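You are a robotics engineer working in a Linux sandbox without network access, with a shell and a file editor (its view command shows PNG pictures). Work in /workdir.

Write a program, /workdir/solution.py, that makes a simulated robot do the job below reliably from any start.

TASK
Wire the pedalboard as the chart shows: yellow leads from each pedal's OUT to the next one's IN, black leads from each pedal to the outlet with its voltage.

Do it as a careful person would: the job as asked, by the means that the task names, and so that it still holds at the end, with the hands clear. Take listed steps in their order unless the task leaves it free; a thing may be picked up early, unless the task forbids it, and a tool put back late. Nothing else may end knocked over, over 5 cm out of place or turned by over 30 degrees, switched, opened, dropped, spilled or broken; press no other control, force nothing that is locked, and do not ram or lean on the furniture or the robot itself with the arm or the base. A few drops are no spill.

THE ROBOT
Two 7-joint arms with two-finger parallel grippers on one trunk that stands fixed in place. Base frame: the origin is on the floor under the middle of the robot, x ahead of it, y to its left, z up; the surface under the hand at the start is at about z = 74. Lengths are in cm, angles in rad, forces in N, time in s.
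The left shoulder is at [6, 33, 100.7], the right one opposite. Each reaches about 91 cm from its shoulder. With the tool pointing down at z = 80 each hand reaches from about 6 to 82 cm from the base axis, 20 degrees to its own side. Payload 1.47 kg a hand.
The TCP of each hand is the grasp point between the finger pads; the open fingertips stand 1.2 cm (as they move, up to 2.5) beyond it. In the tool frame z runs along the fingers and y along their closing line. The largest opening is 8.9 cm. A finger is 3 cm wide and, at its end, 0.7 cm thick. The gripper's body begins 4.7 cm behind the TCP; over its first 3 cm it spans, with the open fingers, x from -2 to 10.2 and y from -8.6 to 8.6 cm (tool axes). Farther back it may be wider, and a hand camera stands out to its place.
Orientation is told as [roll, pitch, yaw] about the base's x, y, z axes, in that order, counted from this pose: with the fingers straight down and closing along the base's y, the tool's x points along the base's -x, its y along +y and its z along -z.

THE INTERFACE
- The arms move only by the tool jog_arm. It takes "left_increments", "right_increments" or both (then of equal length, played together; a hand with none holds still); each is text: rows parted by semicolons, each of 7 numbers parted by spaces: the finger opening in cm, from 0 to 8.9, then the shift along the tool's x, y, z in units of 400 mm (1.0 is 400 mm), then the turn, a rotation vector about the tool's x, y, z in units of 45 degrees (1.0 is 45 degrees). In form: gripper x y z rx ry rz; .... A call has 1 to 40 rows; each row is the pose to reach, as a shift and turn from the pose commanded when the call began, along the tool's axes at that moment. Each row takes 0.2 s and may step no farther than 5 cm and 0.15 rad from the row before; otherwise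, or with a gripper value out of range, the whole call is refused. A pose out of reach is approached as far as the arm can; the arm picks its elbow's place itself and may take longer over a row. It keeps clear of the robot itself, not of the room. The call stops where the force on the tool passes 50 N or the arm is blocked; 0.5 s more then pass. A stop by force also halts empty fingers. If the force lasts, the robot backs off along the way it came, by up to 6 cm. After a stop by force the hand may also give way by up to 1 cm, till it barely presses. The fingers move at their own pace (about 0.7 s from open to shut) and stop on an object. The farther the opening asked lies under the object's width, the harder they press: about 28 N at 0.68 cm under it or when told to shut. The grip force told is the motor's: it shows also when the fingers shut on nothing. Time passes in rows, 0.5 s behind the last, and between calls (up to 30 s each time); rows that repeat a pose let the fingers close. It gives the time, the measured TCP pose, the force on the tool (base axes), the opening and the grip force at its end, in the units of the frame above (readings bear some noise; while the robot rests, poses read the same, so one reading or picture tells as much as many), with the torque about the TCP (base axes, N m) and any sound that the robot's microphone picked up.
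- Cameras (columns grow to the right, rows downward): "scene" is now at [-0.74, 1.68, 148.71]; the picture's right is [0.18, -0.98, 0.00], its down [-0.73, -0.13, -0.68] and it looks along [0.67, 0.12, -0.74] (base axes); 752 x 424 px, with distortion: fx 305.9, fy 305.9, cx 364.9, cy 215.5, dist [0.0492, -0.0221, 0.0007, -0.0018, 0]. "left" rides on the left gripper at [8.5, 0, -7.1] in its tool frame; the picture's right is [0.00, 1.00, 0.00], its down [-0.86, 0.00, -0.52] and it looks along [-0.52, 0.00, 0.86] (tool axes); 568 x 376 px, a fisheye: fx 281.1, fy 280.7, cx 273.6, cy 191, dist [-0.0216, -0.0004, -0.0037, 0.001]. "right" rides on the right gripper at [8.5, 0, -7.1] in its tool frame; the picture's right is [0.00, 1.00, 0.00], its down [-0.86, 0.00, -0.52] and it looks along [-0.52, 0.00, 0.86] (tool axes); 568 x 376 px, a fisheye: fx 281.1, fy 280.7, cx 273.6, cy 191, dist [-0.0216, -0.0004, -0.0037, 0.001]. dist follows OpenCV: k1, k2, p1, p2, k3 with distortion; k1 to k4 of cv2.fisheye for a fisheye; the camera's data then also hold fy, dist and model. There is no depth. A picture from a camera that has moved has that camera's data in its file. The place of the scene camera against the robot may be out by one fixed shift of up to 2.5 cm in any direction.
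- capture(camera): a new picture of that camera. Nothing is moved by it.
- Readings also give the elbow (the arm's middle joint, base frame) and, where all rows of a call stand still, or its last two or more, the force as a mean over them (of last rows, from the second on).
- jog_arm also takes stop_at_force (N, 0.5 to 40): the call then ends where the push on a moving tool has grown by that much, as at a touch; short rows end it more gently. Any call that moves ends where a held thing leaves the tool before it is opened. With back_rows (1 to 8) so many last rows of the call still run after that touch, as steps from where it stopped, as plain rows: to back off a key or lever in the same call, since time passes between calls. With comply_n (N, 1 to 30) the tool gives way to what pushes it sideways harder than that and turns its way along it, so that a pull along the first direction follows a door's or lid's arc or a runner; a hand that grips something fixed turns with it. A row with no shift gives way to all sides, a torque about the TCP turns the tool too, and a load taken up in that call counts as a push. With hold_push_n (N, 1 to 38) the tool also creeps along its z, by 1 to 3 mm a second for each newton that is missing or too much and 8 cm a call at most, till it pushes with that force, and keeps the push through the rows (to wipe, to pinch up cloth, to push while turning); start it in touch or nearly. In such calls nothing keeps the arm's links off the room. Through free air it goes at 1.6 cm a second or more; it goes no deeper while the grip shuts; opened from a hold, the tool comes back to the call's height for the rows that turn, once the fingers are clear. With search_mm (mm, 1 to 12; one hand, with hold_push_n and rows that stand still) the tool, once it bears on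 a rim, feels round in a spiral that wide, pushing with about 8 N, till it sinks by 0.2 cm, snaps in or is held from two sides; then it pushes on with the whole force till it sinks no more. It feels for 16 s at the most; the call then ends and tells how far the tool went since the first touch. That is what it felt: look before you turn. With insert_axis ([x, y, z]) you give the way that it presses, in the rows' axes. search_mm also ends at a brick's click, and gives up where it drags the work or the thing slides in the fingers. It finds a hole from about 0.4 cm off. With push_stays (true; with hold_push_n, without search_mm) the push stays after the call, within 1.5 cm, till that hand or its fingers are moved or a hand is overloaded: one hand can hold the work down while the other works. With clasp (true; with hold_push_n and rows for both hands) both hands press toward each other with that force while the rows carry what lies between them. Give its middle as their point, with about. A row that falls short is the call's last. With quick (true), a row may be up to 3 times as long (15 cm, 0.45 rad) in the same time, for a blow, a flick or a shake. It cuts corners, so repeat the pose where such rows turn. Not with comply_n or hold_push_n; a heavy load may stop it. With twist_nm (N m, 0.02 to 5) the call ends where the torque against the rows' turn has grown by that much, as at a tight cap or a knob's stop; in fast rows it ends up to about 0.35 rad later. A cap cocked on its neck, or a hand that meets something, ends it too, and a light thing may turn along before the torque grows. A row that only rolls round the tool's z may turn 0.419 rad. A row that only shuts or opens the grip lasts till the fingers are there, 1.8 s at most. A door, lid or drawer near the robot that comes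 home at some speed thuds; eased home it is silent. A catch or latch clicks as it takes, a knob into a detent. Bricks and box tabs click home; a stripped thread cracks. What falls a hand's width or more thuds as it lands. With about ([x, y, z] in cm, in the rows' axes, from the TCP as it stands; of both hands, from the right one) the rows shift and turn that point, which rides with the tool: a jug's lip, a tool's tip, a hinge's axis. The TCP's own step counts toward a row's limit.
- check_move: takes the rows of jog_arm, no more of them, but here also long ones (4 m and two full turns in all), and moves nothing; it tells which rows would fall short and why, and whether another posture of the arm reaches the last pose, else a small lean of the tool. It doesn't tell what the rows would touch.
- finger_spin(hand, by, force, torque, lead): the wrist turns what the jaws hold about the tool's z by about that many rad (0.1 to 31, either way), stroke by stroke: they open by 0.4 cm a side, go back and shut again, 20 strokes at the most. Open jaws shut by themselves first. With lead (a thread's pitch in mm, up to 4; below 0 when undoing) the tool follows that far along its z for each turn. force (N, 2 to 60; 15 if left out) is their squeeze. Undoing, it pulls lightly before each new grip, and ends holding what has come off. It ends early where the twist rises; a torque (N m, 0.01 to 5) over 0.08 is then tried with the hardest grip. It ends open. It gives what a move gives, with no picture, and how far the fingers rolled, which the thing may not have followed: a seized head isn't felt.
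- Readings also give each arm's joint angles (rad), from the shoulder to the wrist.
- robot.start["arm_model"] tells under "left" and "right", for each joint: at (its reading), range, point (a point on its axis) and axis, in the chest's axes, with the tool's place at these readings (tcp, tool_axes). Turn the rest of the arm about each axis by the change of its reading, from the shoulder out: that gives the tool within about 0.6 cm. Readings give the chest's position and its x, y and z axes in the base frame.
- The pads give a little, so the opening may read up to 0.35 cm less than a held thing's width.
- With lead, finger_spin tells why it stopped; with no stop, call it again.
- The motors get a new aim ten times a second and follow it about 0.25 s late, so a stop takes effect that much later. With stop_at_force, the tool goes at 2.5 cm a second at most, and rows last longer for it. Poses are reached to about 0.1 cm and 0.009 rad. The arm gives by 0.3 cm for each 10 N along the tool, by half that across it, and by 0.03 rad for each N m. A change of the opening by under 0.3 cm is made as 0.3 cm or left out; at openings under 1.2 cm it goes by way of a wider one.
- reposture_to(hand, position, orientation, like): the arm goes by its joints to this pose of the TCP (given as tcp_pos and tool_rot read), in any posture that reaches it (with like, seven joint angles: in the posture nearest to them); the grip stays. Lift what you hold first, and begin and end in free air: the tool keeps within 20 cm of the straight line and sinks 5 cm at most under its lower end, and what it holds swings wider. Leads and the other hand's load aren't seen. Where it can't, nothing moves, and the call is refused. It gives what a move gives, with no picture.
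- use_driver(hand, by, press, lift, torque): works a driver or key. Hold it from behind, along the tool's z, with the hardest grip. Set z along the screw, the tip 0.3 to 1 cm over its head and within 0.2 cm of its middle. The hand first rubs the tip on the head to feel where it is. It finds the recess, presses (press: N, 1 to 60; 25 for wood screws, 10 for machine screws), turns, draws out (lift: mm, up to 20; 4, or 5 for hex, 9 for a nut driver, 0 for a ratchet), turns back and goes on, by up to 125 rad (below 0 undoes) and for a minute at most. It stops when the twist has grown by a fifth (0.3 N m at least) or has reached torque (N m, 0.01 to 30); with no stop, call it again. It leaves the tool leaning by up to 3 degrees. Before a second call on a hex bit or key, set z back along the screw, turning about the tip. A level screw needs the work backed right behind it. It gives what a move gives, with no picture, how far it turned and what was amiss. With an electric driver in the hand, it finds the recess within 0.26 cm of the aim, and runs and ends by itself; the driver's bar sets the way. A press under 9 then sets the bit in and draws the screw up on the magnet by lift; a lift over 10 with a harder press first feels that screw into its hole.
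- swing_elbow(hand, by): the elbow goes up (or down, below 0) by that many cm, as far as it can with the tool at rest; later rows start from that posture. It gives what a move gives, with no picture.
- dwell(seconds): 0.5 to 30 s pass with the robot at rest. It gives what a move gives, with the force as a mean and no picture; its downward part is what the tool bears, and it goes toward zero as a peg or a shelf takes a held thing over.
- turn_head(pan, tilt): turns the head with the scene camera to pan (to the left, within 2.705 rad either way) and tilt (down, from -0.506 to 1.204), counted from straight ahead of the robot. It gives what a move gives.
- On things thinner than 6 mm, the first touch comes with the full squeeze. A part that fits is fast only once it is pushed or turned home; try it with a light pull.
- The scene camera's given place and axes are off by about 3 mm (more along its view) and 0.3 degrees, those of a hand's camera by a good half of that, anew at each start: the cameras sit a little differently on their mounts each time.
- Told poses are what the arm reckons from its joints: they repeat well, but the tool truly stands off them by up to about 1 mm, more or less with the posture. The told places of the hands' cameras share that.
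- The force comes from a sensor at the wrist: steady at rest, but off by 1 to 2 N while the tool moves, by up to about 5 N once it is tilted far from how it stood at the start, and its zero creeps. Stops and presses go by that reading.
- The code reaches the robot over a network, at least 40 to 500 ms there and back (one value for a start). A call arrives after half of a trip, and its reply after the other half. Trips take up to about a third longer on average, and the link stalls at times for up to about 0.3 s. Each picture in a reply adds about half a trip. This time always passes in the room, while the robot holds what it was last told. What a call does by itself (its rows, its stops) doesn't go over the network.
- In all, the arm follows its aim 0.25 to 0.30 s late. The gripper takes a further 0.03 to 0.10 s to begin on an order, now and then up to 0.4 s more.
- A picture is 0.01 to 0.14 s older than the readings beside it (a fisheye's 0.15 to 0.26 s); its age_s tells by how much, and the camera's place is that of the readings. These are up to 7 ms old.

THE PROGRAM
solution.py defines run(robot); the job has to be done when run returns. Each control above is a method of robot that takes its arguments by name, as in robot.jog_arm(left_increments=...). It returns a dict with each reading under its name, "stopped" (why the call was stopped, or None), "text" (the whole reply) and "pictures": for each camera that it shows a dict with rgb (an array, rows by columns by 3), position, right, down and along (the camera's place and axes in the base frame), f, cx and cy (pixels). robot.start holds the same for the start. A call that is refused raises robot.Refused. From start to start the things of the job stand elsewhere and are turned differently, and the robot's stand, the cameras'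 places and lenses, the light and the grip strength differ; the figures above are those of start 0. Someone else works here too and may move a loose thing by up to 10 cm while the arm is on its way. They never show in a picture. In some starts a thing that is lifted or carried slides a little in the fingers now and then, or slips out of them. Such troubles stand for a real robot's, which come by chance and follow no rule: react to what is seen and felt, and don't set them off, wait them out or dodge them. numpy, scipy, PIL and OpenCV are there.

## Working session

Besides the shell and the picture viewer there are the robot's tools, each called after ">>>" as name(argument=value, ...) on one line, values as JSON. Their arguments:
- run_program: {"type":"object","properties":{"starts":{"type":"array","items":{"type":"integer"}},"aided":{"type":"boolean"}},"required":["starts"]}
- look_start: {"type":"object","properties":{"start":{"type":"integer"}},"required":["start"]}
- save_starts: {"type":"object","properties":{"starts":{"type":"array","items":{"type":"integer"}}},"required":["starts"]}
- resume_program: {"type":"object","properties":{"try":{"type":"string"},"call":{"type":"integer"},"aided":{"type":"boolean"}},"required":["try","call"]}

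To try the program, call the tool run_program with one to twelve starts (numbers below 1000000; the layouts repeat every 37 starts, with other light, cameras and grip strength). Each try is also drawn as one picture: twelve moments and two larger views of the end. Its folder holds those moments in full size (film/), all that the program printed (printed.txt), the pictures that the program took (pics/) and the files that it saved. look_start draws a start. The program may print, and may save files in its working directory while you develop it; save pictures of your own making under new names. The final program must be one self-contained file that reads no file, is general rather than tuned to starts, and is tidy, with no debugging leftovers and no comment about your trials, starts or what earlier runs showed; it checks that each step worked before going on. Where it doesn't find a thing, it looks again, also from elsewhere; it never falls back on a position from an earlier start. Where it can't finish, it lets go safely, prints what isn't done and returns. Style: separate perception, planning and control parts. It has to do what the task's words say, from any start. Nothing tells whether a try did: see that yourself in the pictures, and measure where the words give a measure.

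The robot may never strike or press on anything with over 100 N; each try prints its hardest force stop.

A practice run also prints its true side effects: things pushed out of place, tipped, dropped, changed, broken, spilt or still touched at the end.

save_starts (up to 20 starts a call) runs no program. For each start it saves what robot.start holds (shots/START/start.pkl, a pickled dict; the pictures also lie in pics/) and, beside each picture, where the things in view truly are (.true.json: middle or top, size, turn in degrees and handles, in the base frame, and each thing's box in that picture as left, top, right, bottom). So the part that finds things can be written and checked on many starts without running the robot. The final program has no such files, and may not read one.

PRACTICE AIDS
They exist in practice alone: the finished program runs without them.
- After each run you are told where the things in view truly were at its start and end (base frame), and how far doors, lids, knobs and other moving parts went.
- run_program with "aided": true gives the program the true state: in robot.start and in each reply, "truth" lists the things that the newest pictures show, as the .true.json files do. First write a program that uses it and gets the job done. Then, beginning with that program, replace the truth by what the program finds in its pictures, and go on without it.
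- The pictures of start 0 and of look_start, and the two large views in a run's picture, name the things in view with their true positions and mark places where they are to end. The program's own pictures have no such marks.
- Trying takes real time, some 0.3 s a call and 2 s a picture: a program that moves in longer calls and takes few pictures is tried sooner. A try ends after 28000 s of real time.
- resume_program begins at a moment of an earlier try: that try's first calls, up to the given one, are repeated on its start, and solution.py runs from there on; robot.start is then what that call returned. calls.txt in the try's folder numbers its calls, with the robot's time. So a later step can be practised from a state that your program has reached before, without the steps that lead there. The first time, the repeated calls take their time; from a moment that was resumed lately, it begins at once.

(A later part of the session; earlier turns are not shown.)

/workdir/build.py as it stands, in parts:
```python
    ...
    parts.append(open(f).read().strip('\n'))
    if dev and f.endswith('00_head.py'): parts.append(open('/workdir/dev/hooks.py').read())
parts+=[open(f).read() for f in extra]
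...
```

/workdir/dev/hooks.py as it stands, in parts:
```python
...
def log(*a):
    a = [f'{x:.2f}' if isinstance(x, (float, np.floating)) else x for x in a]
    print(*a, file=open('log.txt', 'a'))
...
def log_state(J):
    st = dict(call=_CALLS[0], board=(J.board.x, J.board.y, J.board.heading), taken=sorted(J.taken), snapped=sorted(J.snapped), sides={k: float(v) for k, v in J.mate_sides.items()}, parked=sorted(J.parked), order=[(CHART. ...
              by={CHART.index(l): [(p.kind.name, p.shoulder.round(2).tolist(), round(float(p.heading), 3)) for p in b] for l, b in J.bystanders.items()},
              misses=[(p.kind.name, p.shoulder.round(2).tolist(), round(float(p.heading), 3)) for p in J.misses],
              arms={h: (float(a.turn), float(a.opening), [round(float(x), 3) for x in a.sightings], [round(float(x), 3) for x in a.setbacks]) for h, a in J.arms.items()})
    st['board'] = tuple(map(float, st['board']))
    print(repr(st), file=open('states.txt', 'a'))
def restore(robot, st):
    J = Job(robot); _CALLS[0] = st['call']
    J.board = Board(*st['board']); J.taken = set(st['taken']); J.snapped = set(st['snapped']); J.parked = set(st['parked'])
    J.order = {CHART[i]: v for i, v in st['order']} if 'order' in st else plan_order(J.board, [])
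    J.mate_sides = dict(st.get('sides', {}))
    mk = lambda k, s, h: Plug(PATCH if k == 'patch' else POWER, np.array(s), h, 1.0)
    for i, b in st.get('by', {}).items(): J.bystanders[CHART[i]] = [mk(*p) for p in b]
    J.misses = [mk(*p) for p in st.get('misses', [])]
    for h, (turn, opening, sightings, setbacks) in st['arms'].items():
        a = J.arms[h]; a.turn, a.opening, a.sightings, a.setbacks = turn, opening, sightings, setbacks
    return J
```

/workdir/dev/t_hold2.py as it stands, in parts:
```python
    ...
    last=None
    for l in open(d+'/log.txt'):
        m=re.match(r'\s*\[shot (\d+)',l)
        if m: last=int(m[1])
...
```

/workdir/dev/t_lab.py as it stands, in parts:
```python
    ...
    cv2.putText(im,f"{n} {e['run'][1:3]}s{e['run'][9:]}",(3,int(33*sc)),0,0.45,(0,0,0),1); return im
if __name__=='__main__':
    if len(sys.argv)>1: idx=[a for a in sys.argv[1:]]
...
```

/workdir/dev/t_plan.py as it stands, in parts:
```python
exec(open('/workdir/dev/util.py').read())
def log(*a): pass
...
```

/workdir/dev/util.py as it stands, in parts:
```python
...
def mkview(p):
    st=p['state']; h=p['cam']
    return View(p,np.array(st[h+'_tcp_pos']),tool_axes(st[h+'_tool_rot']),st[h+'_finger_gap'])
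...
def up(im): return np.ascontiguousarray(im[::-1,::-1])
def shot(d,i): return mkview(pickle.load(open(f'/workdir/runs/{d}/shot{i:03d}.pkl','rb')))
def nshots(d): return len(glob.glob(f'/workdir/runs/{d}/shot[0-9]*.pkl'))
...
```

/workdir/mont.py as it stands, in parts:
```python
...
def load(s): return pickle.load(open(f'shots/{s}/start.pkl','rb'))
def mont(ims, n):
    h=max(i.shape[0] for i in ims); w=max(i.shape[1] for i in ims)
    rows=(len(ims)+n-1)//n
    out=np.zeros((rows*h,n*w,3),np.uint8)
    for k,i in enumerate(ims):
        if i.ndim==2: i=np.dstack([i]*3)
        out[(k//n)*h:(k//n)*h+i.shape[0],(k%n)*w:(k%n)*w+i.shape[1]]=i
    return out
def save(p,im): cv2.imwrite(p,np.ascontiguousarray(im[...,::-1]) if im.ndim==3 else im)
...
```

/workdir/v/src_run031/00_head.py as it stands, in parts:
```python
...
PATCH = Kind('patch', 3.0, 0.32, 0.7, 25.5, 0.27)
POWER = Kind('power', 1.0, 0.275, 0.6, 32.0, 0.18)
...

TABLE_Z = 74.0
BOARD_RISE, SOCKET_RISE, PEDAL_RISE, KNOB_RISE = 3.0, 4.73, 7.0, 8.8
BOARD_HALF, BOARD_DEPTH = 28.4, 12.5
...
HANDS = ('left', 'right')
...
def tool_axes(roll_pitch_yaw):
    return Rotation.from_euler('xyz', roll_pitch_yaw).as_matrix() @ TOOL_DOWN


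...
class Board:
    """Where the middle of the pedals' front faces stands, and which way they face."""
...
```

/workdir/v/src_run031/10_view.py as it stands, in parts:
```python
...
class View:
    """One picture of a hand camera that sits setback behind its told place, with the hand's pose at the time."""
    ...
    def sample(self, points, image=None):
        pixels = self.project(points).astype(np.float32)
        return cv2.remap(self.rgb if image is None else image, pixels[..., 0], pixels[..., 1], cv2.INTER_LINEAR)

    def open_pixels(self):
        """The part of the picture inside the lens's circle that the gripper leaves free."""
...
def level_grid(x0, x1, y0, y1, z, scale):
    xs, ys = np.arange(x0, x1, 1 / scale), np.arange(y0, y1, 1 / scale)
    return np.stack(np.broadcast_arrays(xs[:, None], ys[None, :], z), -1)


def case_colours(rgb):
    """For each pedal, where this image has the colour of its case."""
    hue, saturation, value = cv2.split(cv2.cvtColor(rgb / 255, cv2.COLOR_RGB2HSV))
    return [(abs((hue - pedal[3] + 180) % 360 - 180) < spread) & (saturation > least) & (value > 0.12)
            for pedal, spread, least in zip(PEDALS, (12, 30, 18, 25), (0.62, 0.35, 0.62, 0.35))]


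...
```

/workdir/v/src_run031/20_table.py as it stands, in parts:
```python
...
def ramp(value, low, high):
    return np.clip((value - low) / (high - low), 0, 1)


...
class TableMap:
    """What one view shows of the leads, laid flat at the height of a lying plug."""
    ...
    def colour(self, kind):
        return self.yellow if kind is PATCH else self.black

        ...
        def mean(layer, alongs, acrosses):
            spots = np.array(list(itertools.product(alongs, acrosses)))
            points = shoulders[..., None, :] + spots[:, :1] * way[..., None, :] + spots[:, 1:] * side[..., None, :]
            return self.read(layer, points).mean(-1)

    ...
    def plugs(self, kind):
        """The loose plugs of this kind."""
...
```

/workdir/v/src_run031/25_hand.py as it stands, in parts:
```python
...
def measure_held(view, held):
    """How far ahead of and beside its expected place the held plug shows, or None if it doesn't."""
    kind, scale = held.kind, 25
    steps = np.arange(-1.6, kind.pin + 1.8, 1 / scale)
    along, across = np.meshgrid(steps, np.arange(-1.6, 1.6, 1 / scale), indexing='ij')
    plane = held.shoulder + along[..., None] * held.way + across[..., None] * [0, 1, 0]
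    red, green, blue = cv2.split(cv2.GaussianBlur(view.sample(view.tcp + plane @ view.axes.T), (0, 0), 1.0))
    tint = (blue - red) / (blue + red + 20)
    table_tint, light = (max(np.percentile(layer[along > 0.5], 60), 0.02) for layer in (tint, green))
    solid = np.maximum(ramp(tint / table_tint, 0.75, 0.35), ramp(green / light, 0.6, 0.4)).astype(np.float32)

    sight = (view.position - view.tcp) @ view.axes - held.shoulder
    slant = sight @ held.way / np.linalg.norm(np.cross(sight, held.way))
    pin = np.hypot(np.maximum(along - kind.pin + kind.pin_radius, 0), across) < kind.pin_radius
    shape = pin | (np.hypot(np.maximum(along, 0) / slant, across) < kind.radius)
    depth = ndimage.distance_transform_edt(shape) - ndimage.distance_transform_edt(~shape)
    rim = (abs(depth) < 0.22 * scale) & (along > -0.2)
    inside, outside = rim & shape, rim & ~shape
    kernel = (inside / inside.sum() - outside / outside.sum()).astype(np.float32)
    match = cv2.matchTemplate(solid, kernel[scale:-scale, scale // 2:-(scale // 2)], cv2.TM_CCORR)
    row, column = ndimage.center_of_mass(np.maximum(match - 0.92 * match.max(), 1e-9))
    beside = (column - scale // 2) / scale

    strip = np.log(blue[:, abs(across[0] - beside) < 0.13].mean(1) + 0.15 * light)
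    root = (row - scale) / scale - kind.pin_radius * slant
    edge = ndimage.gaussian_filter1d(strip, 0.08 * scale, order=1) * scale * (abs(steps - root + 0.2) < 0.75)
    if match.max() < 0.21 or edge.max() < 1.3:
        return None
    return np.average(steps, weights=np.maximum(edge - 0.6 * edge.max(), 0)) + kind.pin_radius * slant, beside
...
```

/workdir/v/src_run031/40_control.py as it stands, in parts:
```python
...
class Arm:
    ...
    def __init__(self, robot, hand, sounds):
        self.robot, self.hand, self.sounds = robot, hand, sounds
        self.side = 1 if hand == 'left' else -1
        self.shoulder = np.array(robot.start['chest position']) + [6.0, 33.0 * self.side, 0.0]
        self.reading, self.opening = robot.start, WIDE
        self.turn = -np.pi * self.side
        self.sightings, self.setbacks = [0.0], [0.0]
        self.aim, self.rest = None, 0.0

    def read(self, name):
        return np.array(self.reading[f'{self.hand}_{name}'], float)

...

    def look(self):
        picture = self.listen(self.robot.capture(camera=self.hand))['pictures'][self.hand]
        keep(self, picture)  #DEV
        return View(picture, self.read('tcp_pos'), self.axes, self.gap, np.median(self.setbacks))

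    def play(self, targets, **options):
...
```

```bash
cd /workdir && python - <<'E'
s=open('src/10_view.py').read()
s=s.replace('''def case_colours(rgb):''','''def white_balance(view):
    """The channel gains that give the table top, which fills much of this view, its usual colour."""
    grid = level_grid(40, 60, view.position[1] - 20, view.position[1] + 20, TABLE_Z, 2)
    colours = view.sample(grid)[view.sample(grid, view.open_pixels()) > 0.99] + 1
    casts = np.log(colours / colours[:, 1:2] / TABLE_COLOUR)
    top = (abs(casts).max(1) < 0.35) & (colours[:, 1] > 0.7 * np.percentile(colours[:, 1], 70))
    return np.exp(-np.median(casts[top], 0)).astype(np.float32) if top.sum() > 100 else np.ones(3, np.float32)


def case_colours(rgb):''')
open('src/10_view.py','w').write(s)
s=open('src/00_head.py').read()
s=s.replace('TABLE_Z = 74.0\n','TABLE_Z, TABLE_COLOUR = 74.0, (0.82, 1.0, 1.12)\n')
open('src/00_head.py','w').write(s)
s=open('src/40_control.py').read()
s=s.replace('''        self.sightings, self.setbacks = [0.0], [0.0]
''','''        self.sightings, self.setbacks, self.gains = [0.0], [0.0], None
''')
s=s.replace('''    def look(self):
        picture =''','''    def look(self):
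        """A new view, in the white balance of this camera's first one."""
        picture =''')
s=s.replace('''        return View(picture, self.read('tcp_pos'), self.axes, self.gap, np.median(self.setbacks))
''','''        view = View(picture, self.read('tcp_pos'), self.axes, self.gap, np.median(self.setbacks))
        self.gains = white_balance(view) if self.gains is None else self.gains
        view.rgb = view.rgb * self.gains
        return view
''')
open('src/40_control.py','w').write(s)
s=open('dev/hooks.py').read()
s=s.replace("    st['board'] = tuple","    st['gains'] = {h: a.gains.round(3).tolist() for h, a in J.arms.items()}\n    st['board'] = tuple")
s=s.replace("    return J\n","    for h, a in J.arms.items(): a.gains = np.float32(st.get('gains', {}).get(h, [1, 1, 1]))\n    return J\n")
open('dev/hooks.py','w').write(s)
s=open('dev/util.py').read()
s=s.replace("def shot(d,i): return mkview(pickle.load(open(f'/workdir/runs/{d}/shot{i:03d}.pkl','rb')))",'''def rawshot(d,i): return pickle.load(open(f'/workdir/runs/{d}/shot{i:03d}.pkl','rb'))
WB=[True]
@functools.lru_cache(None)
def gains_of(d,cam):
    for e in [d]+[x.split('/')[-1] for x in sorted(glob.glob('/workdir/runs/*_'+d.split('_')[1]))[::-1]]:
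        try:
            if not open(f'/workdir/runs/{e}/log.txt').read(50).lstrip().startswith('1 '): continue
            for i in (0,1):
                p=rawshot(e,i)
                if p['cam']==cam: return white_balance(mkview(p))
        except FileNotFoundError: pass
    return np.ones(3,np.float32)
def shot(d,i):
    p=rawshot(d,i); v=mkview(p)
    if WB[0]: v.rgb=v.rgb*gains_of(d,p['cam'])
    return v''')
open('dev/util.py','w').write(s)
E
cat dev/t_hold2.py; nproc
cat > dev/t_wb.py <<'E'
from dev.util import *
import re,os
from multiprocessing import Pool
def one(d):
    n=os.path.basename(d); last=None; out=[]; b=None; kind=PATCH
    for l in open(d+'/log.txt'):
        m=re.match(r'\s*\[shot (\d+)',l)
        if m: last=int(m[1])
        if l.startswith('BOARD ['): x,y,h=map(float,l[7:l.index("]")].split()); b=Board(x,y,h/100)
        if l.startswith('LINK'): kind=PATCH if 'OUT' in l.split(')')[0] else POWER
        if l.startswith(('FIRST','HOVER')) and len(out)<24:
            r=[]
            for wb in (False,True):
                WB[0]=wb; t=TableMap(shot(n,last),b); r.append(sorted([round(float(p.score),2) for p in t.plugs(kind) if p.range<45],reverse=True))
            out.append((last,l[:5],r))
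    return n,[gains_of(n,c).round(2).tolist() for c in HANDS],out
if __name__=='__main__':
    with Pool(4) as P:
        for n,g,out in P.imap(one,['runs/'+a for a in sys.argv[1:]]):
            print(n,np.array(g).round(2).tolist(),'good(>.72)',[sum(s>0.72 for o in out for s in o[2][k]) for k in (0,1)],'weak',[sum(s<=0.72 for o in out for s in o[2][k]) for k in (0,1)],'mean',[round(np.mean([s for o in out for s in o[2][k] if s>0.72]),3) for k in (0,1)])
            for o in out:
                if sum(s>0.72 for s in o[2][0])!=sum(s>0.72 for s in o[2][1]): print('   ',o)
E
time python -m dev.t_wb 031_start35 026_start49 027_start88 029_start28 029_start23 029_start29 031_start43 031_start40
```

```text
from dev.util import *
import dev.util as U, re, os
src=open('src/25_hand.py').read()
src=src[src.index('def measure_held'):src.index('def shows_seated')].replace("    if match.max() < 0.21","    DBG.append((match.max(),edge.max(),strip,steps,root,red,green,blue))\n    if match.max() < 0.21")
DBG=[]; exec(src)
rows=[]
for d in sorted(glob.glob('runs/02[6-9]_start*')):
    last=None
    for l in open(d+'/log.txt'):
        m=re.match(r'\s*\[shot (\d+)',l)
        if m: last=int(m[1])
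        m=re.match(r'HOLD ([\d.]+) \[(.*?)\] (.*)',l)
        if m:
            gap=float(m[1]); sh=np.array(m[2].split(),float)
            if not 0.95<gap<1.65: continue
            kind=PATCH if gap>1.3 else POWER
            v=shot(os.path.basename(d),last); DBG.clear()
            tilt=0.1 if sh[2]<(2.25 if kind is PATCH else 2.4) else 0.25
            r=measure_held(v,Held(kind,sh,tilt))
            rows.append((kind.name,os.path.basename(d),last,round(float(DBG[0][0]),2),round(float(DBG[0][1]),2),None if r is None else np.round(r,2).tolist()))
pickle.dump(rows,open(sys.argv[1],"wb"))
for k in ('patch','power'):
    R=[r for r in rows if r[0]==k]; print(k,len(R),'match pct',np.percentile([r[3] for r in R],[1,5,10,50]),'edge',np.percentile([r[4] for r in R],[1,5,10,50]))
    for r in R:
        if r[5] is None or r[3]<0.33 or r[4]<1.6: print(r)
2
031_start35 [[0.83, 1.0, 1.12], [0.94, 1.0, 1.02]] good(>.72) [18, 66] weak [33, 13] mean [np.float64(0.933), np.float64(0.909)]
    (10, 'HOVER', [[0.59], [0.96, 0.75]])
    (19, 'HOVER', [[0.54], [0.97, 0.87]])
    (36, 'HOVER', [[0.52], [0.98, 0.97]])
    (39, 'FIRST', [[0.59, 0.58, 0.53, 0.52], [0.95, 0.95, 0.95, 0.94, 0.76, 0.74]])
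    (40, 'HOVER', [[0.53], [0.97, 0.97]])
    (56, 'HOVER', [[], [0.97, 0.97]])
    (64, 'HOVER', [[0.63], [0.97, 0.97]])
    (67, 'FIRST', [[0.68, 0.65, 0.62, 0.61, 0.59], [0.95, 0.91, 0.88, 0.59, 0.55]])
    (68, 'HOVER', [[], [0.98, 0.93, 0.64, 0.54]])
    (69, 'FIRST', [[0.68, 0.66, 0.61, 0.6, 0.57], [0.94, 0.93, 0.89, 0.6]])
    (70, 'HOVER', [[], [0.97, 0.92, 0.87, 0.72]])
    (71, 'FIRST', [[0.69, 0.62, 0.61, 0.56, 0.56], [0.96, 0.92, 0.89, 0.58]])
    (72, 'HOVER', [[], [0.97, 0.91, 0.84, 0.73]])
    (73, 'FIRST', [[0.7, 0.65, 0.64, 0.62, 0.59], [0.96, 0.93, 0.87, 0.63, 0.55]])
    (77, 'FIRST', [[0.71], [0.85, 0.75, 0.74, 0.72, 0.58]])
    (78, 'HOVER', [[], [0.93, 0.88, 0.73]])
    (81, 'FIRST', [[0.72, 0.63, 0.54], [0.88, 0.74, 0.73, 0.59, 0.56]])
026_start49 [[0.89, 1.0, 1.08], [0.92, 1.0, 1.05]] good(>.72) [50, 52] weak [3, 1] mean [np.float64(0.888), np.float64(0.959)]
    (11, 'HOVER', [[0.77, 0.56], [1.0, 0.75]])
    (44, 'FIRST', [[0.89, 0.87, 0.71], [0.99, 0.97, 0.75]])
    (46, 'FIRST', [[0.9, 0.86, 0.65], [0.98, 0.96, 0.77]])
    (54, 'FIRST', [[0.98, 0.74], [0.98, 0.72]])
027_start88 [[0.88, 1.0, 1.12], [0.98, 1.0, 1.05]] good(>.72) [28, 50] weak [21, 4] mean [np.float64(0.91), np.float64(0.954)]
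    (3, 'FIRST', [[0.7, 0.69], [0.99, 0.98, 0.82, 0.82]])
    (4, 'HOVER', [[0.74, 0.66], [0.99, 0.98]])
    (8, 'HOVER', [[0.63], [0.98]])
    (11, 'FIRST', [[0.71, 0.68, 0.56, 0.5], [0.98, 0.98, 0.94, 0.92]])
    (12, 'HOVER', [[0.62, 0.61], [0.98, 0.97]])
    (18, 'HOVER', [[0.78, 0.69, 0.67], [0.99, 0.97, 0.95]])
    (29, 'FIRST', [[0.76, 0.75, 0.57], [0.99, 0.99, 0.99, 0.84]])
    (30, 'HOVER', [[0.74, 0.6, 0.59], [0.96, 0.96, 0.74]])
    (42, 'HOVER', [[0.59], [0.96]])
    (45, 'FIRST', [[0.82, 0.73], [1.0, 0.8, 0.79]])
    (46, 'HOVER', [[0.64, 0.6], [0.94, 0.62]])
    (52, 'HOVER', [[0.68], [0.98]])
029_start28 [[0.97, 1.0, 1.08], [0.98, 1.0, 1.04]] good(>.72) [58, 58] weak [3, 3] mean [np.float64(0.917), np.float64(0.952)]
029_start23 [[0.97, 1.0, 1.02], [0.91, 1.0, 1.05]] good(>.72) [48, 49] weak [3, 2] mean [np.float64(0.932), np.float64(0.951)]
    (29, 'HOVER', [[0.72], [0.92]])
029_start29 [[1.07, 1.0, 0.95], [1.06, 1.0, 0.96]] good(>.72) [49, 49] weak [8, 8] mean [np.float64(0.95), np.float64(0.947)]
031_start43 [[1.09, 1.0, 0.93], [0.98, 1.0, 0.99]] good(>.72) [49, 49] weak [5, 3] mean [np.float64(0.961), np.float64(0.964)]
031_start40 [[1.05, 1.0, 0.93], [1.02, 1.0, 0.96]] good(>.72) [54, 54] weak [2, 2] mean [np.float64(0.946), np.float64(0.943)]
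real	0m39.494s
user	1m1.053s
sys	0m3.027s
```

```bash
cd /workdir && sed -i "s#runs/02\[6-9\]_start\*')#runs/02[6-9]_start*')+glob.glob('runs/031_start[4]*')+glob.glob('runs/031_start39')#" dev/t_hold2.py && python -m dev.t_hold2 /tmp/h.pkl | cut -c1-200 | head -40
cat > dev/t_light.py <<'E'
from dev.util import *
import os
rows=[]
for d in sorted(glob.glob('shots/*'),key=lambda d:int(d[6:])):
    st=pickle.load(open(d+'/start.pkl','rb'))
    for h in HANDS:
        v=View(st['pictures'][h],np.array(st[h+'_tcp_pos']),tool_axes(st[h+'_tool_rot']),st[h+'_finger_gap'])
        y=v.position[1]; g=level_grid(40,60,max(y-20,-25),y+20,TABLE_Z,2)
        ok=v.sample(g,v.open_pixels())>0.99
        if ok.sum()<100: continue
        c=v.sample(g)[ok]+1; casts=np.log(c/c[:,1:2]/TABLE_COLOUR); top=(abs(casts).max(1)<0.35)&(c[:,1]>0.7*np.percentile(c[:,1],70))
        if top.sum()<100: continue
        m=np.median(c[top],0)
        G=v.rgb[...,1]; hp=abs(G-cv2.GaussianBlur(G,(0,0),1.5)); noise=np.median(v.sample(g,hp)[ok][top])
        gx=np.hypot(cv2.Sobel(G,5,1,0),cv2.Sobel(G,5,0,1)); Gb=cv2.GaussianBlur(G,(0,0),1.5); gb=np.hypot(cv2.Sobel(Gb,5,1,0),cv2.Sobel(Gb,5,0,1))
        e=gb>np.percentile(gb,99); sharp=gx[e].mean()/gb[e].mean()
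        rows.append((int(d[6:]),h[0],m[1],m[0]/m[1],m[2]/m[1],100*noise/m[1],sharp))
print(len(rows))
for k,name in ((2,'bright'),(3,'r/g'),(4,'b/g'),(5,'noise%'),(6,'sharp')):
    R=sorted(rows,key=lambda r:r[k]); f=lambda R:[f'{r[0]}{r[1]}:{r[k]:.2f}' for r in R]
    print(name,'median',round(float(R[len(R)//2][k]),2),'low',f(R[:6]),'high',f(R[-6:]))
E
python -m dev.t_light
```

```text
patch 349 match pct [0.11 0.26 0.42 0.64] edge [0.56 2.27 3.36 4.63]
('patch', '029_start27', 42, 0.17, 0.37, None)
('patch', '029_start27', 45, 0.18, 0.28, None)
('patch', '029_start27', 48, 0.17, 0.35, None)
('patch', '029_start27', 51, 0.12, 0.63, None)
('patch', '029_start27', 54, 0.11, 0.8, None)
('patch', '029_start27', 57, 0.09, 0.5, None)
('patch', '029_start27', 62, 0.12, 0.65, None)
('patch', '029_start27', 65, 0.09, 0.76, None)
('patch', '029_start27', 68, 0.13, 0.99, None)
('patch', '029_start27', 75, 0.13, 1.0, None)
('patch', '029_start27', 78, 0.12, 0.85, None)
('patch', '029_start27', 130, 0.16, 0.75, None)
('patch', '029_start27', 133, 0.09, 1.79, None)
('patch', '029_start27', 136, 0.11, 1.24, None)
('patch', '029_start27', 139, 0.13, 1.09, None)
('patch', '029_start27', 145, 0.14, 0.76, None)
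('patch', '029_start27', 150, 0.15, 1.04, None)
('patch', '029_start29', 17, 0.27, 3.64, [0.18, -0.06])
('patch', '029_start29', 20, 0.26, 3.75, [0.16, -0.1])
('patch', '029_start32', 35, 0.4, 1.27, None)
power 441 match pct [0.35 0.44 0.48 0.74] edge [2.36 3.31 3.56 4.64]
('power', '026_start48', 46, 0.25, 7.04, [-0.02, 0.06])
('power', '029_start25', 40, 0.25, 3.05, [-0.01, -0.15])
('power', '031_start40', 43, 0.36, 1.42, [-0.27, -0.39])
('power', '031_start40', 54, 0.34, 0.77, None)
114
bright median 133.97 low ['21l:106.30', '13r:108.68', '25l:108.71', '21r:112.61', '114l:112.83', '1l:114.03'] high ['5r:161.16', '11r:161.44', '30r:170.22', '20r:176.50', '0l:178.58', '111r:181.71']
r/g median 0.82 low ['113r:0.75', '29r:0.77', '102l:0.77', '29l:0.77', '104r:0.77', '4r:0.77'] high ['27l:0.87', '13l:0.88', '30l:0.89', '21l:0.89', '23r:0.90', '35l:0.99']
b/g median 1.12 low ['35l:1.00', '21l:1.01', '27l:1.03', '101r:1.04', '114l:1.04', '28l:1.05'] high ['113r:1.19', '0l:1.19', '109r:1.19', '106r:1.20', '109l:1.20', '106l:1.20']
noise% median 0.71 low ['112l:0.35', '8r:0.36', '116r:0.39', '36r:0.41', '110l:0.41', '35l:0.41'] high ['25r:1.34', '32l:1.35', '3r:1.35', '14r:1.41', '31l:1.45', '10l:1.49']
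sharp median 1.61 low ['109r:1.41', '25r:1.41', '101r:1.41', '27r:1.42', '22r:1.42', '114r:1.43'] high ['30r:1.78', '31r:1.78', '16l:1.78', '109l:1.80', '1l:1.81', '29l:1.81']
```

>>> save_starts(starts=[120,121,122,123,124,125,126,127,128,129,130,131,132,133,134,135,136,137,138,139])

```text
shots/120: start.pkl, pics/000_scene.true.json, pics/000_right.true.json, pics/000_left.true.json
shots/121: start.pkl, pics/000_scene.true.json, pics/000_right.true.json, pics/000_left.true.json
shots/122: start.pkl, pics/000_scene.true.json, pics/000_right.true.json, pics/000_left.true.json
shots/123: start.pkl, pics/000_scene.true.json, pics/000_right.true.json, pics/000_left.true.json
shots/124: start.pkl, pics/000_scene.true.json, pics/000_right.true.json, pics/000_left.true.json
shots/125: start.pkl, pics/000_scene.true.json, pics/000_right.true.json, pics/000_left.true.json
shots/126: start.pkl, pics/000_scene.true.json, pics/000_right.true.json, pics/000_left.true.json
shots/127: start.pkl, pics/000_scene.true.json, pics/000_right.true.json, pics/000_left.true.json
shots/128: start.pkl, pics/000_scene.true.json, pics/000_right.true.json, pics/000_left.true.json
shots/129: start.pkl, pics/000_scene.true.json, pics/000_right.true.json, pics/000_left.true.json
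shots/130: start.pkl, pics/000_scene.true.json, pics/000_right.true.json, pics/000_left.true.json
shots/131: start.pkl, pics/000_scene.true.json, pics/000_right.true.json, pics/000_left.true.json
shots/132: start.pkl, pics/000_scene.true.json, pics/000_right.true.json, pics/000_left.true.json
shots/133: start.pkl, pics/000_scene.true.json, pics/000_right.true.json, pics/000_left.true.json
shots/134: start.pkl, pics/000_scene.true.json, pics/000_right.true.json, pics/000_left.true.json
shots/135: start.pkl, pics/000_scene.true.json, pics/000_right.true.json, pics/000_left.true.json
shots/136: start.pkl, pics/000_scene.true.json, pics/000_right.true.json, pics/000_left.true.json
shots/137: start.pkl, pics/000_scene.true.json, pics/000_right.true.json, pics/000_left.true.json
shots/138: start.pkl, pics/000_scene.true.json, pics/000_right.true.json, pics/000_left.true.json
shots/139: start.pkl, pics/000_scene.true.json, pics/000_right.true.json, pics/000_left.true.json
```

>>> save_starts(starts=[140,141,142,143,144,145,146,147,148,149,150,151,152,153,154,155,156,157,158,159])

```text
shots/140: start.pkl, pics/000_scene.true.json, pics/000_right.true.json, pics/000_left.true.json
shots/141: start.pkl, pics/000_scene.true.json, pics/000_right.true.json, pics/000_left.true.json
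shots/142: start.pkl, pics/000_scene.true.json, pics/000_right.true.json, pics/000_left.true.json
shots/143: start.pkl, pics/000_scene.true.json, pics/000_right.true.json, pics/000_left.true.json
shots/144: start.pkl, pics/000_scene.true.json, pics/000_right.true.json, pics/000_left.true.json
shots/145: start.pkl, pics/000_scene.true.json, pics/000_right.true.json, pics/000_left.true.json
shots/146: start.pkl, pics/000_scene.true.json, pics/000_right.true.json, pics/000_left.true.json
shots/147: start.pkl, pics/000_scene.true.json, pics/000_right.true.json, pics/000_left.true.json
shots/148: start.pkl, pics/000_scene.true.json, pics/000_right.true.json, pics/000_left.true.json
shots/149: start.pkl, pics/000_scene.true.json, pics/000_right.true.json, pics/000_left.true.json
shots/150: start.pkl, pics/000_scene.true.json, pics/000_right.true.json, pics/000_left.true.json
shots/151: start.pkl, pics/000_scene.true.json, pics/000_right.true.json, pics/000_left.true.json
shots/152: start.pkl, pics/000_scene.true.json, pics/000_right.true.json, pics/000_left.true.json
shots/153: start.pkl, pics/000_scene.true.json, pics/000_right.true.json, pics/000_left.true.json
shots/154: start.pkl, pics/000_scene.true.json, pics/000_right.true.json, pics/000_left.true.json
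shots/155: start.pkl, pics/000_scene.true.json, pics/000_right.true.json, pics/000_left.true.json
shots/156: start.pkl, pics/000_scene.true.json, pics/000_right.true.json, pics/000_left.true.json
shots/157: start.pkl, pics/000_scene.true.json, pics/000_right.true.json, pics/000_left.true.json
shots/158: start.pkl, pics/000_scene.true.json, pics/000_right.true.json, pics/000_left.true.json
shots/159: start.pkl, pics/000_scene.true.json, pics/000_right.true.json, pics/000_left.true.json
```

```bash
cd /workdir && python -m dev.t_light; for s in 39 40 41 43 45 46 47; do echo "#### $s"; python dev/hl.py 031_start$s | sed -E 's/RUNIN \[[^g]*//' | cut -c1-200 | grep -v '^==' | grep -vE '^ a[01] #[0-9c]+ (F[0-9]\([-0-9,]+\)|M\([-0-9,]+\)h[-0-9.]+ [-0-9/]+ ) [lr] H0.0[0-9] g1.[0-9]+:[0-9.]+ (hoist LANDING \[[^]]*\] )?g1.[0-9]+:[0-9.]+ SNAP( END)?$'; done
```

```text
194
bright median 134.13 low ['135l:102.07', '126l:103.61', '144r:104.38', '21l:106.30', '134l:108.05', '13r:108.68'] high ['20r:176.50', '0l:178.58', '158r:179.00', '111r:181.71', '145r:182.53', '136r:212.71']
r/g median 0.82 low ['113r:0.75', '151r:0.75', '29r:0.77', '102l:0.77', '29l:0.77', '104r:0.77'] high ['136l:0.88', '130l:0.88', '30l:0.89', '21l:0.89', '23r:0.90', '35l:0.99']
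b/g median 1.12 low ['35l:1.00', '21l:1.01', '130l:1.02', '147l:1.02', '147r:1.02', '27l:1.03'] high ['0l:1.19', '109r:1.19', '106r:1.20', '109l:1.20', '106l:1.20', '129r:1.21']
noise% median 0.7 low ['112l:0.35', '8r:0.36', '116r:0.39', '137l:0.39', '36r:0.41', '110l:0.41'] high ['3r:1.35', '127l:1.39', '14r:1.41', '155l:1.45', '31l:1.45', '10l:1.49']
sharp median 1.6 low ['120r:1.39', '109r:1.41', '152r:1.41', '25r:1.41', '101r:1.41', '147l:1.42'] high ['16l:1.78', '109l:1.80', '1l:1.81', '156r:1.81', '29l:1.81', '139r:1.82']
#### 39
 #0c3 ORDER 6 [('FUZZ OUT', 31), ('PHASER OUT', 5), ('DELAY OUT', 
 a0 #35c291 F4(-9,-21) r H0.01 g1.20:2.27 hoist HAUL LANDING [-19. 4.] g1.20:2.18 SNAP
 a1 #39c332 M(-15,-12)h0.6 1/24  r H0.00 g1.20:2.03 g1.20:2.04 nosnap search SNAP
#### 40
 #0c3 ORDER 6 [('FUZZ OUT', 32), ('PHASER OUT', -2), ('DELAY OUT',
 a0 #19c147 F2(-18,-17) r H0.17 
 a1 #21c154 F2(-18,-17) r H0.18 g1.40:2.46 g1.40:2.56 SNAP
 a2 #25c192 M(-12,-6)h1.7 2/23  r H0.00 g1.40:2.31 g1.40:2.47 SNAP
 a1 #41c343 M(-19,-13)h1.5 1/24  l H0.00 g1.20:NO
 a2 #44c355 M(-19,-13)h1.5 1/24  l H0.00 g1.20:1.87 g1.20:2.03 SNAP
 a1 #52c424 M(-20,21)h1.5 2/24  l H0.00 g1.20:NO
 a2 #55c436 M(-20,20)h1.5 1/24  l H0.00 g1.20:2.08 g1.20:2.14 SNAP
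#### 41
 #0c3 ORDER 6 [('PHASER OUT', 14), ('DELAY OUT', -23), ('FUZZ OUT'
 a1 #7c47 M- M- M(-2,7)h0.2 2/23  nograsp TUG(-7,6>-13,-1)
 a2 #11c65 M(-9,-4)h-1.2 2/24  l H0.00 g1.39:2.21 g1.39:2.22 SNAP
 a0 #31c234 F4(-5,28) nograsp TUG(-5,28>-10,30)
 a2 #37c284 M- M- M(-26,1)h-2.2 4/11  l H0.00 g1.20:2.30 g1.20:2.37 SNAP
 a0 #59c465 F2(-12,-40) r H0.37 
 a1 #61c472 F2(-12,-40) r H0.35 
 a2 #63c481 F2(-12,-40) r TUG(-8,-39>-14,-37)
 a3 #65c493 F2(-16,-41) r H0.00 g1.20:2.17 g1.20:2.24 SNAP
 a4 #69c528 M(-20,-32)h-1.9 6/19  r H0.00 g1.20:2.17 g1.20:2.32 SNAP END
#### 43
 #0c3 ORDER 6 [('FUZZ OUT', 15), ('PHASER OUT', 1), ('DELAY OUT', 
 a1 #7c46 M(-12,23)h0.8 2/23  l H0.00 g1.39:2.34 g1.39:2.36 nosnap search SNAP
 a1 #39c345 M- M- M(-28,-6)h3.0 5/13  r H0.00 g1.16:2.33 g1.19:2.30 SNAP
#### 45
 #0c3 ORDER 6 [('PHASER OUT', 17), ('DELAY OUT', -15), ('FUZZ OUT'
 a1 #7c43 M(-1,6)h0.1 2/23  nograsp TUG(-6,6>-13,-1)
 a2 #9c57 M(-1,5)h0.0 2/22  nograsp TUG(-9,5>-17,1)
 a3 #11c71 M(-15,-3)h-1.6 2/23  l H0.00 g1.41:2.35 g1.41:2.32 SNAP
#### 46
 #0c3 ORDER 6 [('FUZZ OUT', 26), ('PHASER OUT', 3), ('DELAY OUT', 
 a1 #23c179 M(-3,-22)h-0.4 2/23  nograsp TUG(-8,-20>-13,-25)
 a2 #25c186 M(-3,-22)h-0.4 2/23  nograsp TUG(-11,-18>-17,-23)
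 a3 #27c198 M(-15,-26)h-1.5 2/23  r H0.00 g1.41:2.19 g1.41:2.12 SNAP
 a0 #31c231 F4(-7,21) nograsp TUG(-8,21>-11,24)
 a1 #33c243 F4(-7,21) nograsp TUG(-7,22>-10,28)
 a2 #35c255 F4(-10,28) l H0.00 g1.22:2.11 hoist LANDING [-19. -4.] g1.22:2.14 SNAP
 a3 #39c293 M(-18,-4)h-2.0 4/22  l H0.00 g1.22:2.24 g1.22:2.24 SNAP
#### 47
 #0c3 ORDER 6 [('FUZZ OUT', 15), ('PHASER OUT', 3), ('DELAY OUT', 
 a1 #23c181 M(-2,-10)h0.6 4/15  nograsp TUG(-9,-12>-16,-11)
 a2 #25c195 M(-4,-6)h1.1 3/20  nograsp TUG(-13,-11>-18,-15)
 a3 #27c209 M(-12,-4)h1.8 3/22  r H0.14 g1.36:2.38 SLIDE -4.00 SETDOWN [-17. -8.]
 a4 #32c235 M(-7,-4)h1.4 3/14  nograsp TUG(-8,-9>-17,-5)
 a5 #34c247 M(-5,-5)h1.2 3/13  nograsp TUG(-11,-11>-12,-7)
 a6 #36c261 M(-12,-2)h1.9 2/21  r H0.25 g1.41:2.71 g1.41:2.67 SNAP
 a0 #40c300 F4(-5,26) nograsp TUG(-6,26>-10,24)
 a2 #46c353 M(-20,15)h-1.5 2/23  l H0.00 g1.20:2.05 g1.20:2.06 SNAP
 a0 #50c387 F4(-10,-24) r H0.00 g1.20:2.03 hoist HAUL SETDOWN [-18. -24.]
 a2 #59c453 M(-9,-13)h-0.5 4/21  r H0.24 
 a3 #61c462 M(-9,-12)h-0.5 4/21  r TUG(-15,-14>-14,-4)
 a4 #63c476 M(-12,2)h0.8 2/24  l H0.00 g1.20:2.09 g1.20:2.07 SNAP
```

```bash
cd /workdir && python - <<'E'
from dev.util import *
ims=[]
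for d,i in (('031_start40',43),('031_start40',46),('031_start40',54),('031_start40',57),('029_start32',35),('029_start25',40),('026_start48',46),('031_start39',41)):
    v=shot(d,i); im=np.clip(v.rgb[100:300,190:370],0,255).astype(np.uint8); im=cv2.resize(im,None,fx=2,fy=2,interpolation=cv2.INTER_CUBIC); cv2.putText(im,f'{d} {i}',(2,12),0,0.5,(255,0,0),1); ims.append(im)
save('v/a.png',mont(ims,4))
E
```

```text
(no output)
```

View /workdir/v/a.png

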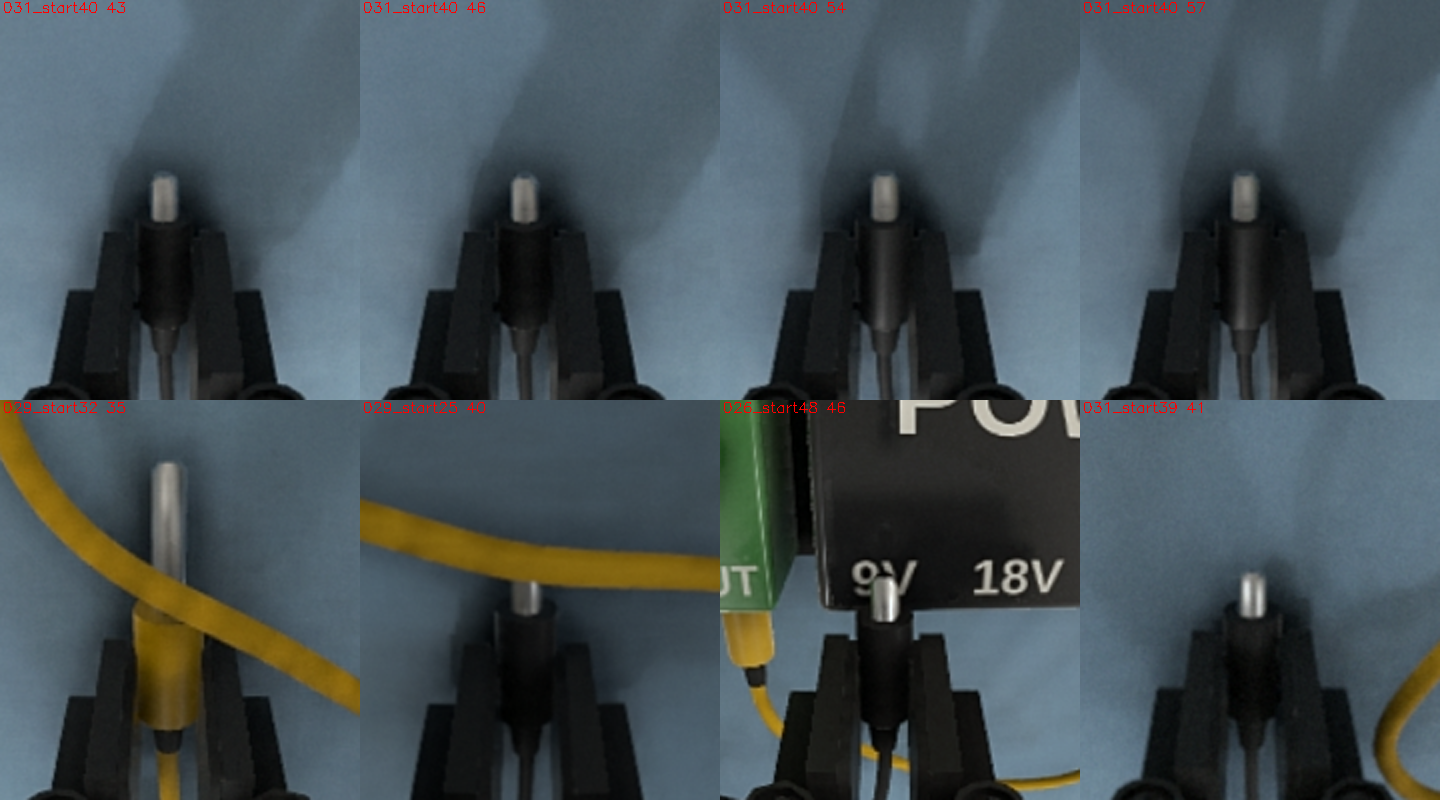

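```bash
cd /workdir && cp /tmp/h.pkl /tmp/h0.pkl && python - <<'E'
s=open('src/25_hand.py').read()
s=s.replace('''    solid = np.maximum(ramp(tint / table_tint, 0.75, 0.35), ramp(green / light, 0.6, 0.4)).astype(np.float32)
''','''    untinted = ramp(tint / table_tint, 0.75, 0.35).astype(np.float32)
    silhouettes = untinted, np.maximum(untinted, ramp(green / light, 0.6, 0.4).astype(np.float32))
''')
s=s.replace('''    kernel = (inside / inside.sum() - outside / outside.sum()).astype(np.float32)
    match = cv2.matchTemplate(solid, kernel[scale:-scale, scale // 2:-(scale // 2)], cv2.TM_CCORR)
''','''    kernel = (inside / inside.sum() - outside / outside.sum()).astype(np.float32)[scale:-scale, scale // 2:-scale // 2]
    match = max((cv2.matchTemplate(silhouette, kernel, cv2.TM_CCORR) for silhouette in silhouettes), key=np.max)
'''.replace("kernel = (inside / inside.sum() - outside / outside.sum()).astype(np.float32)[scale:-scale, scale // 2:-scale // 2]","kernel = np.float32(inside / inside.sum() - outside / outside.sum())[scale:-scale, scale // 2:-(scale // 2)]"))
open('src/25_hand.py','w').write(s)
E
python -m dev.t_hold2 /tmp/h.pkl | cut -c1-200 | grep -v 029_start27; python - <<'E'
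import pickle,numpy as np
a,b=[pickle.load(open(f,'rb')) for f in ('/tmp/h0.pkl','/tmp/h.pkl')]
d=np.array([np.subtract(x[5],y[5]) for x,y in zip(a,b) if x[5] and y[5]]); print(d.mean(0),d.std(0))
for x,y in zip(a,b):
    if bool(x[5])!=bool(y[5]) or (x[5] and abs(np.subtract(x[5],y[5])).max()>0.08): print(x,y[3:])
E
```

```text
patch 349 match pct [0.15 0.53 0.7  0.82] edge [0.37 1.93 3.33 4.58]
power 441 match pct [0.63 0.67 0.69 0.79] edge [2.97 3.34 3.56 4.6 ]
('power', '026_start48', 46, 0.25, 7.04, [-0.02, 0.06])
[-0.00014267 -0.0086511 ] [0.0072463  0.03099302]
('power', '028_start31', 51, 0.37, 4.39, [-0.07, -0.06]) (0.67, 4.3, [-0.08, 0.03])
('power', '028_start36', 63, 0.37, 4.58, [-0.35, -0.05]) (0.71, 5.34, [-0.34, 0.04])
('power', '029_start25', 40, 0.25, 3.05, [-0.01, -0.15]) (0.51, 4.08, [-0.03, 0.02])
('power', '029_start28', 58, 0.36, 1.73, [-0.3, -0.38]) (0.68, 3.5, [-0.18, 0.05])
('patch', '029_start29', 44, 0.38, 3.84, [0.23, -0.26]) (0.71, 3.8, [0.22, -0.06])
('patch', '029_start32', 35, 0.4, 1.27, None) (0.63, 1.6, [0.37, -0.04])
('power', '031_start40', 43, 0.36, 1.42, [-0.27, -0.39]) (0.69, 3.9, [-0.13, 0.06])
('power', '031_start40', 46, 0.34, 2.12, [-0.22, -0.29]) (0.67, 4.07, [-0.18, 0.04])
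('power', '031_start40', 54, 0.34, 0.77, None) (0.63, 3.94, [-0.12, 0.07])
('power', '031_start40', 57, 0.34, 3.6, [-0.16, 0.19]) (0.65, 3.91, [-0.16, 0.07])
```

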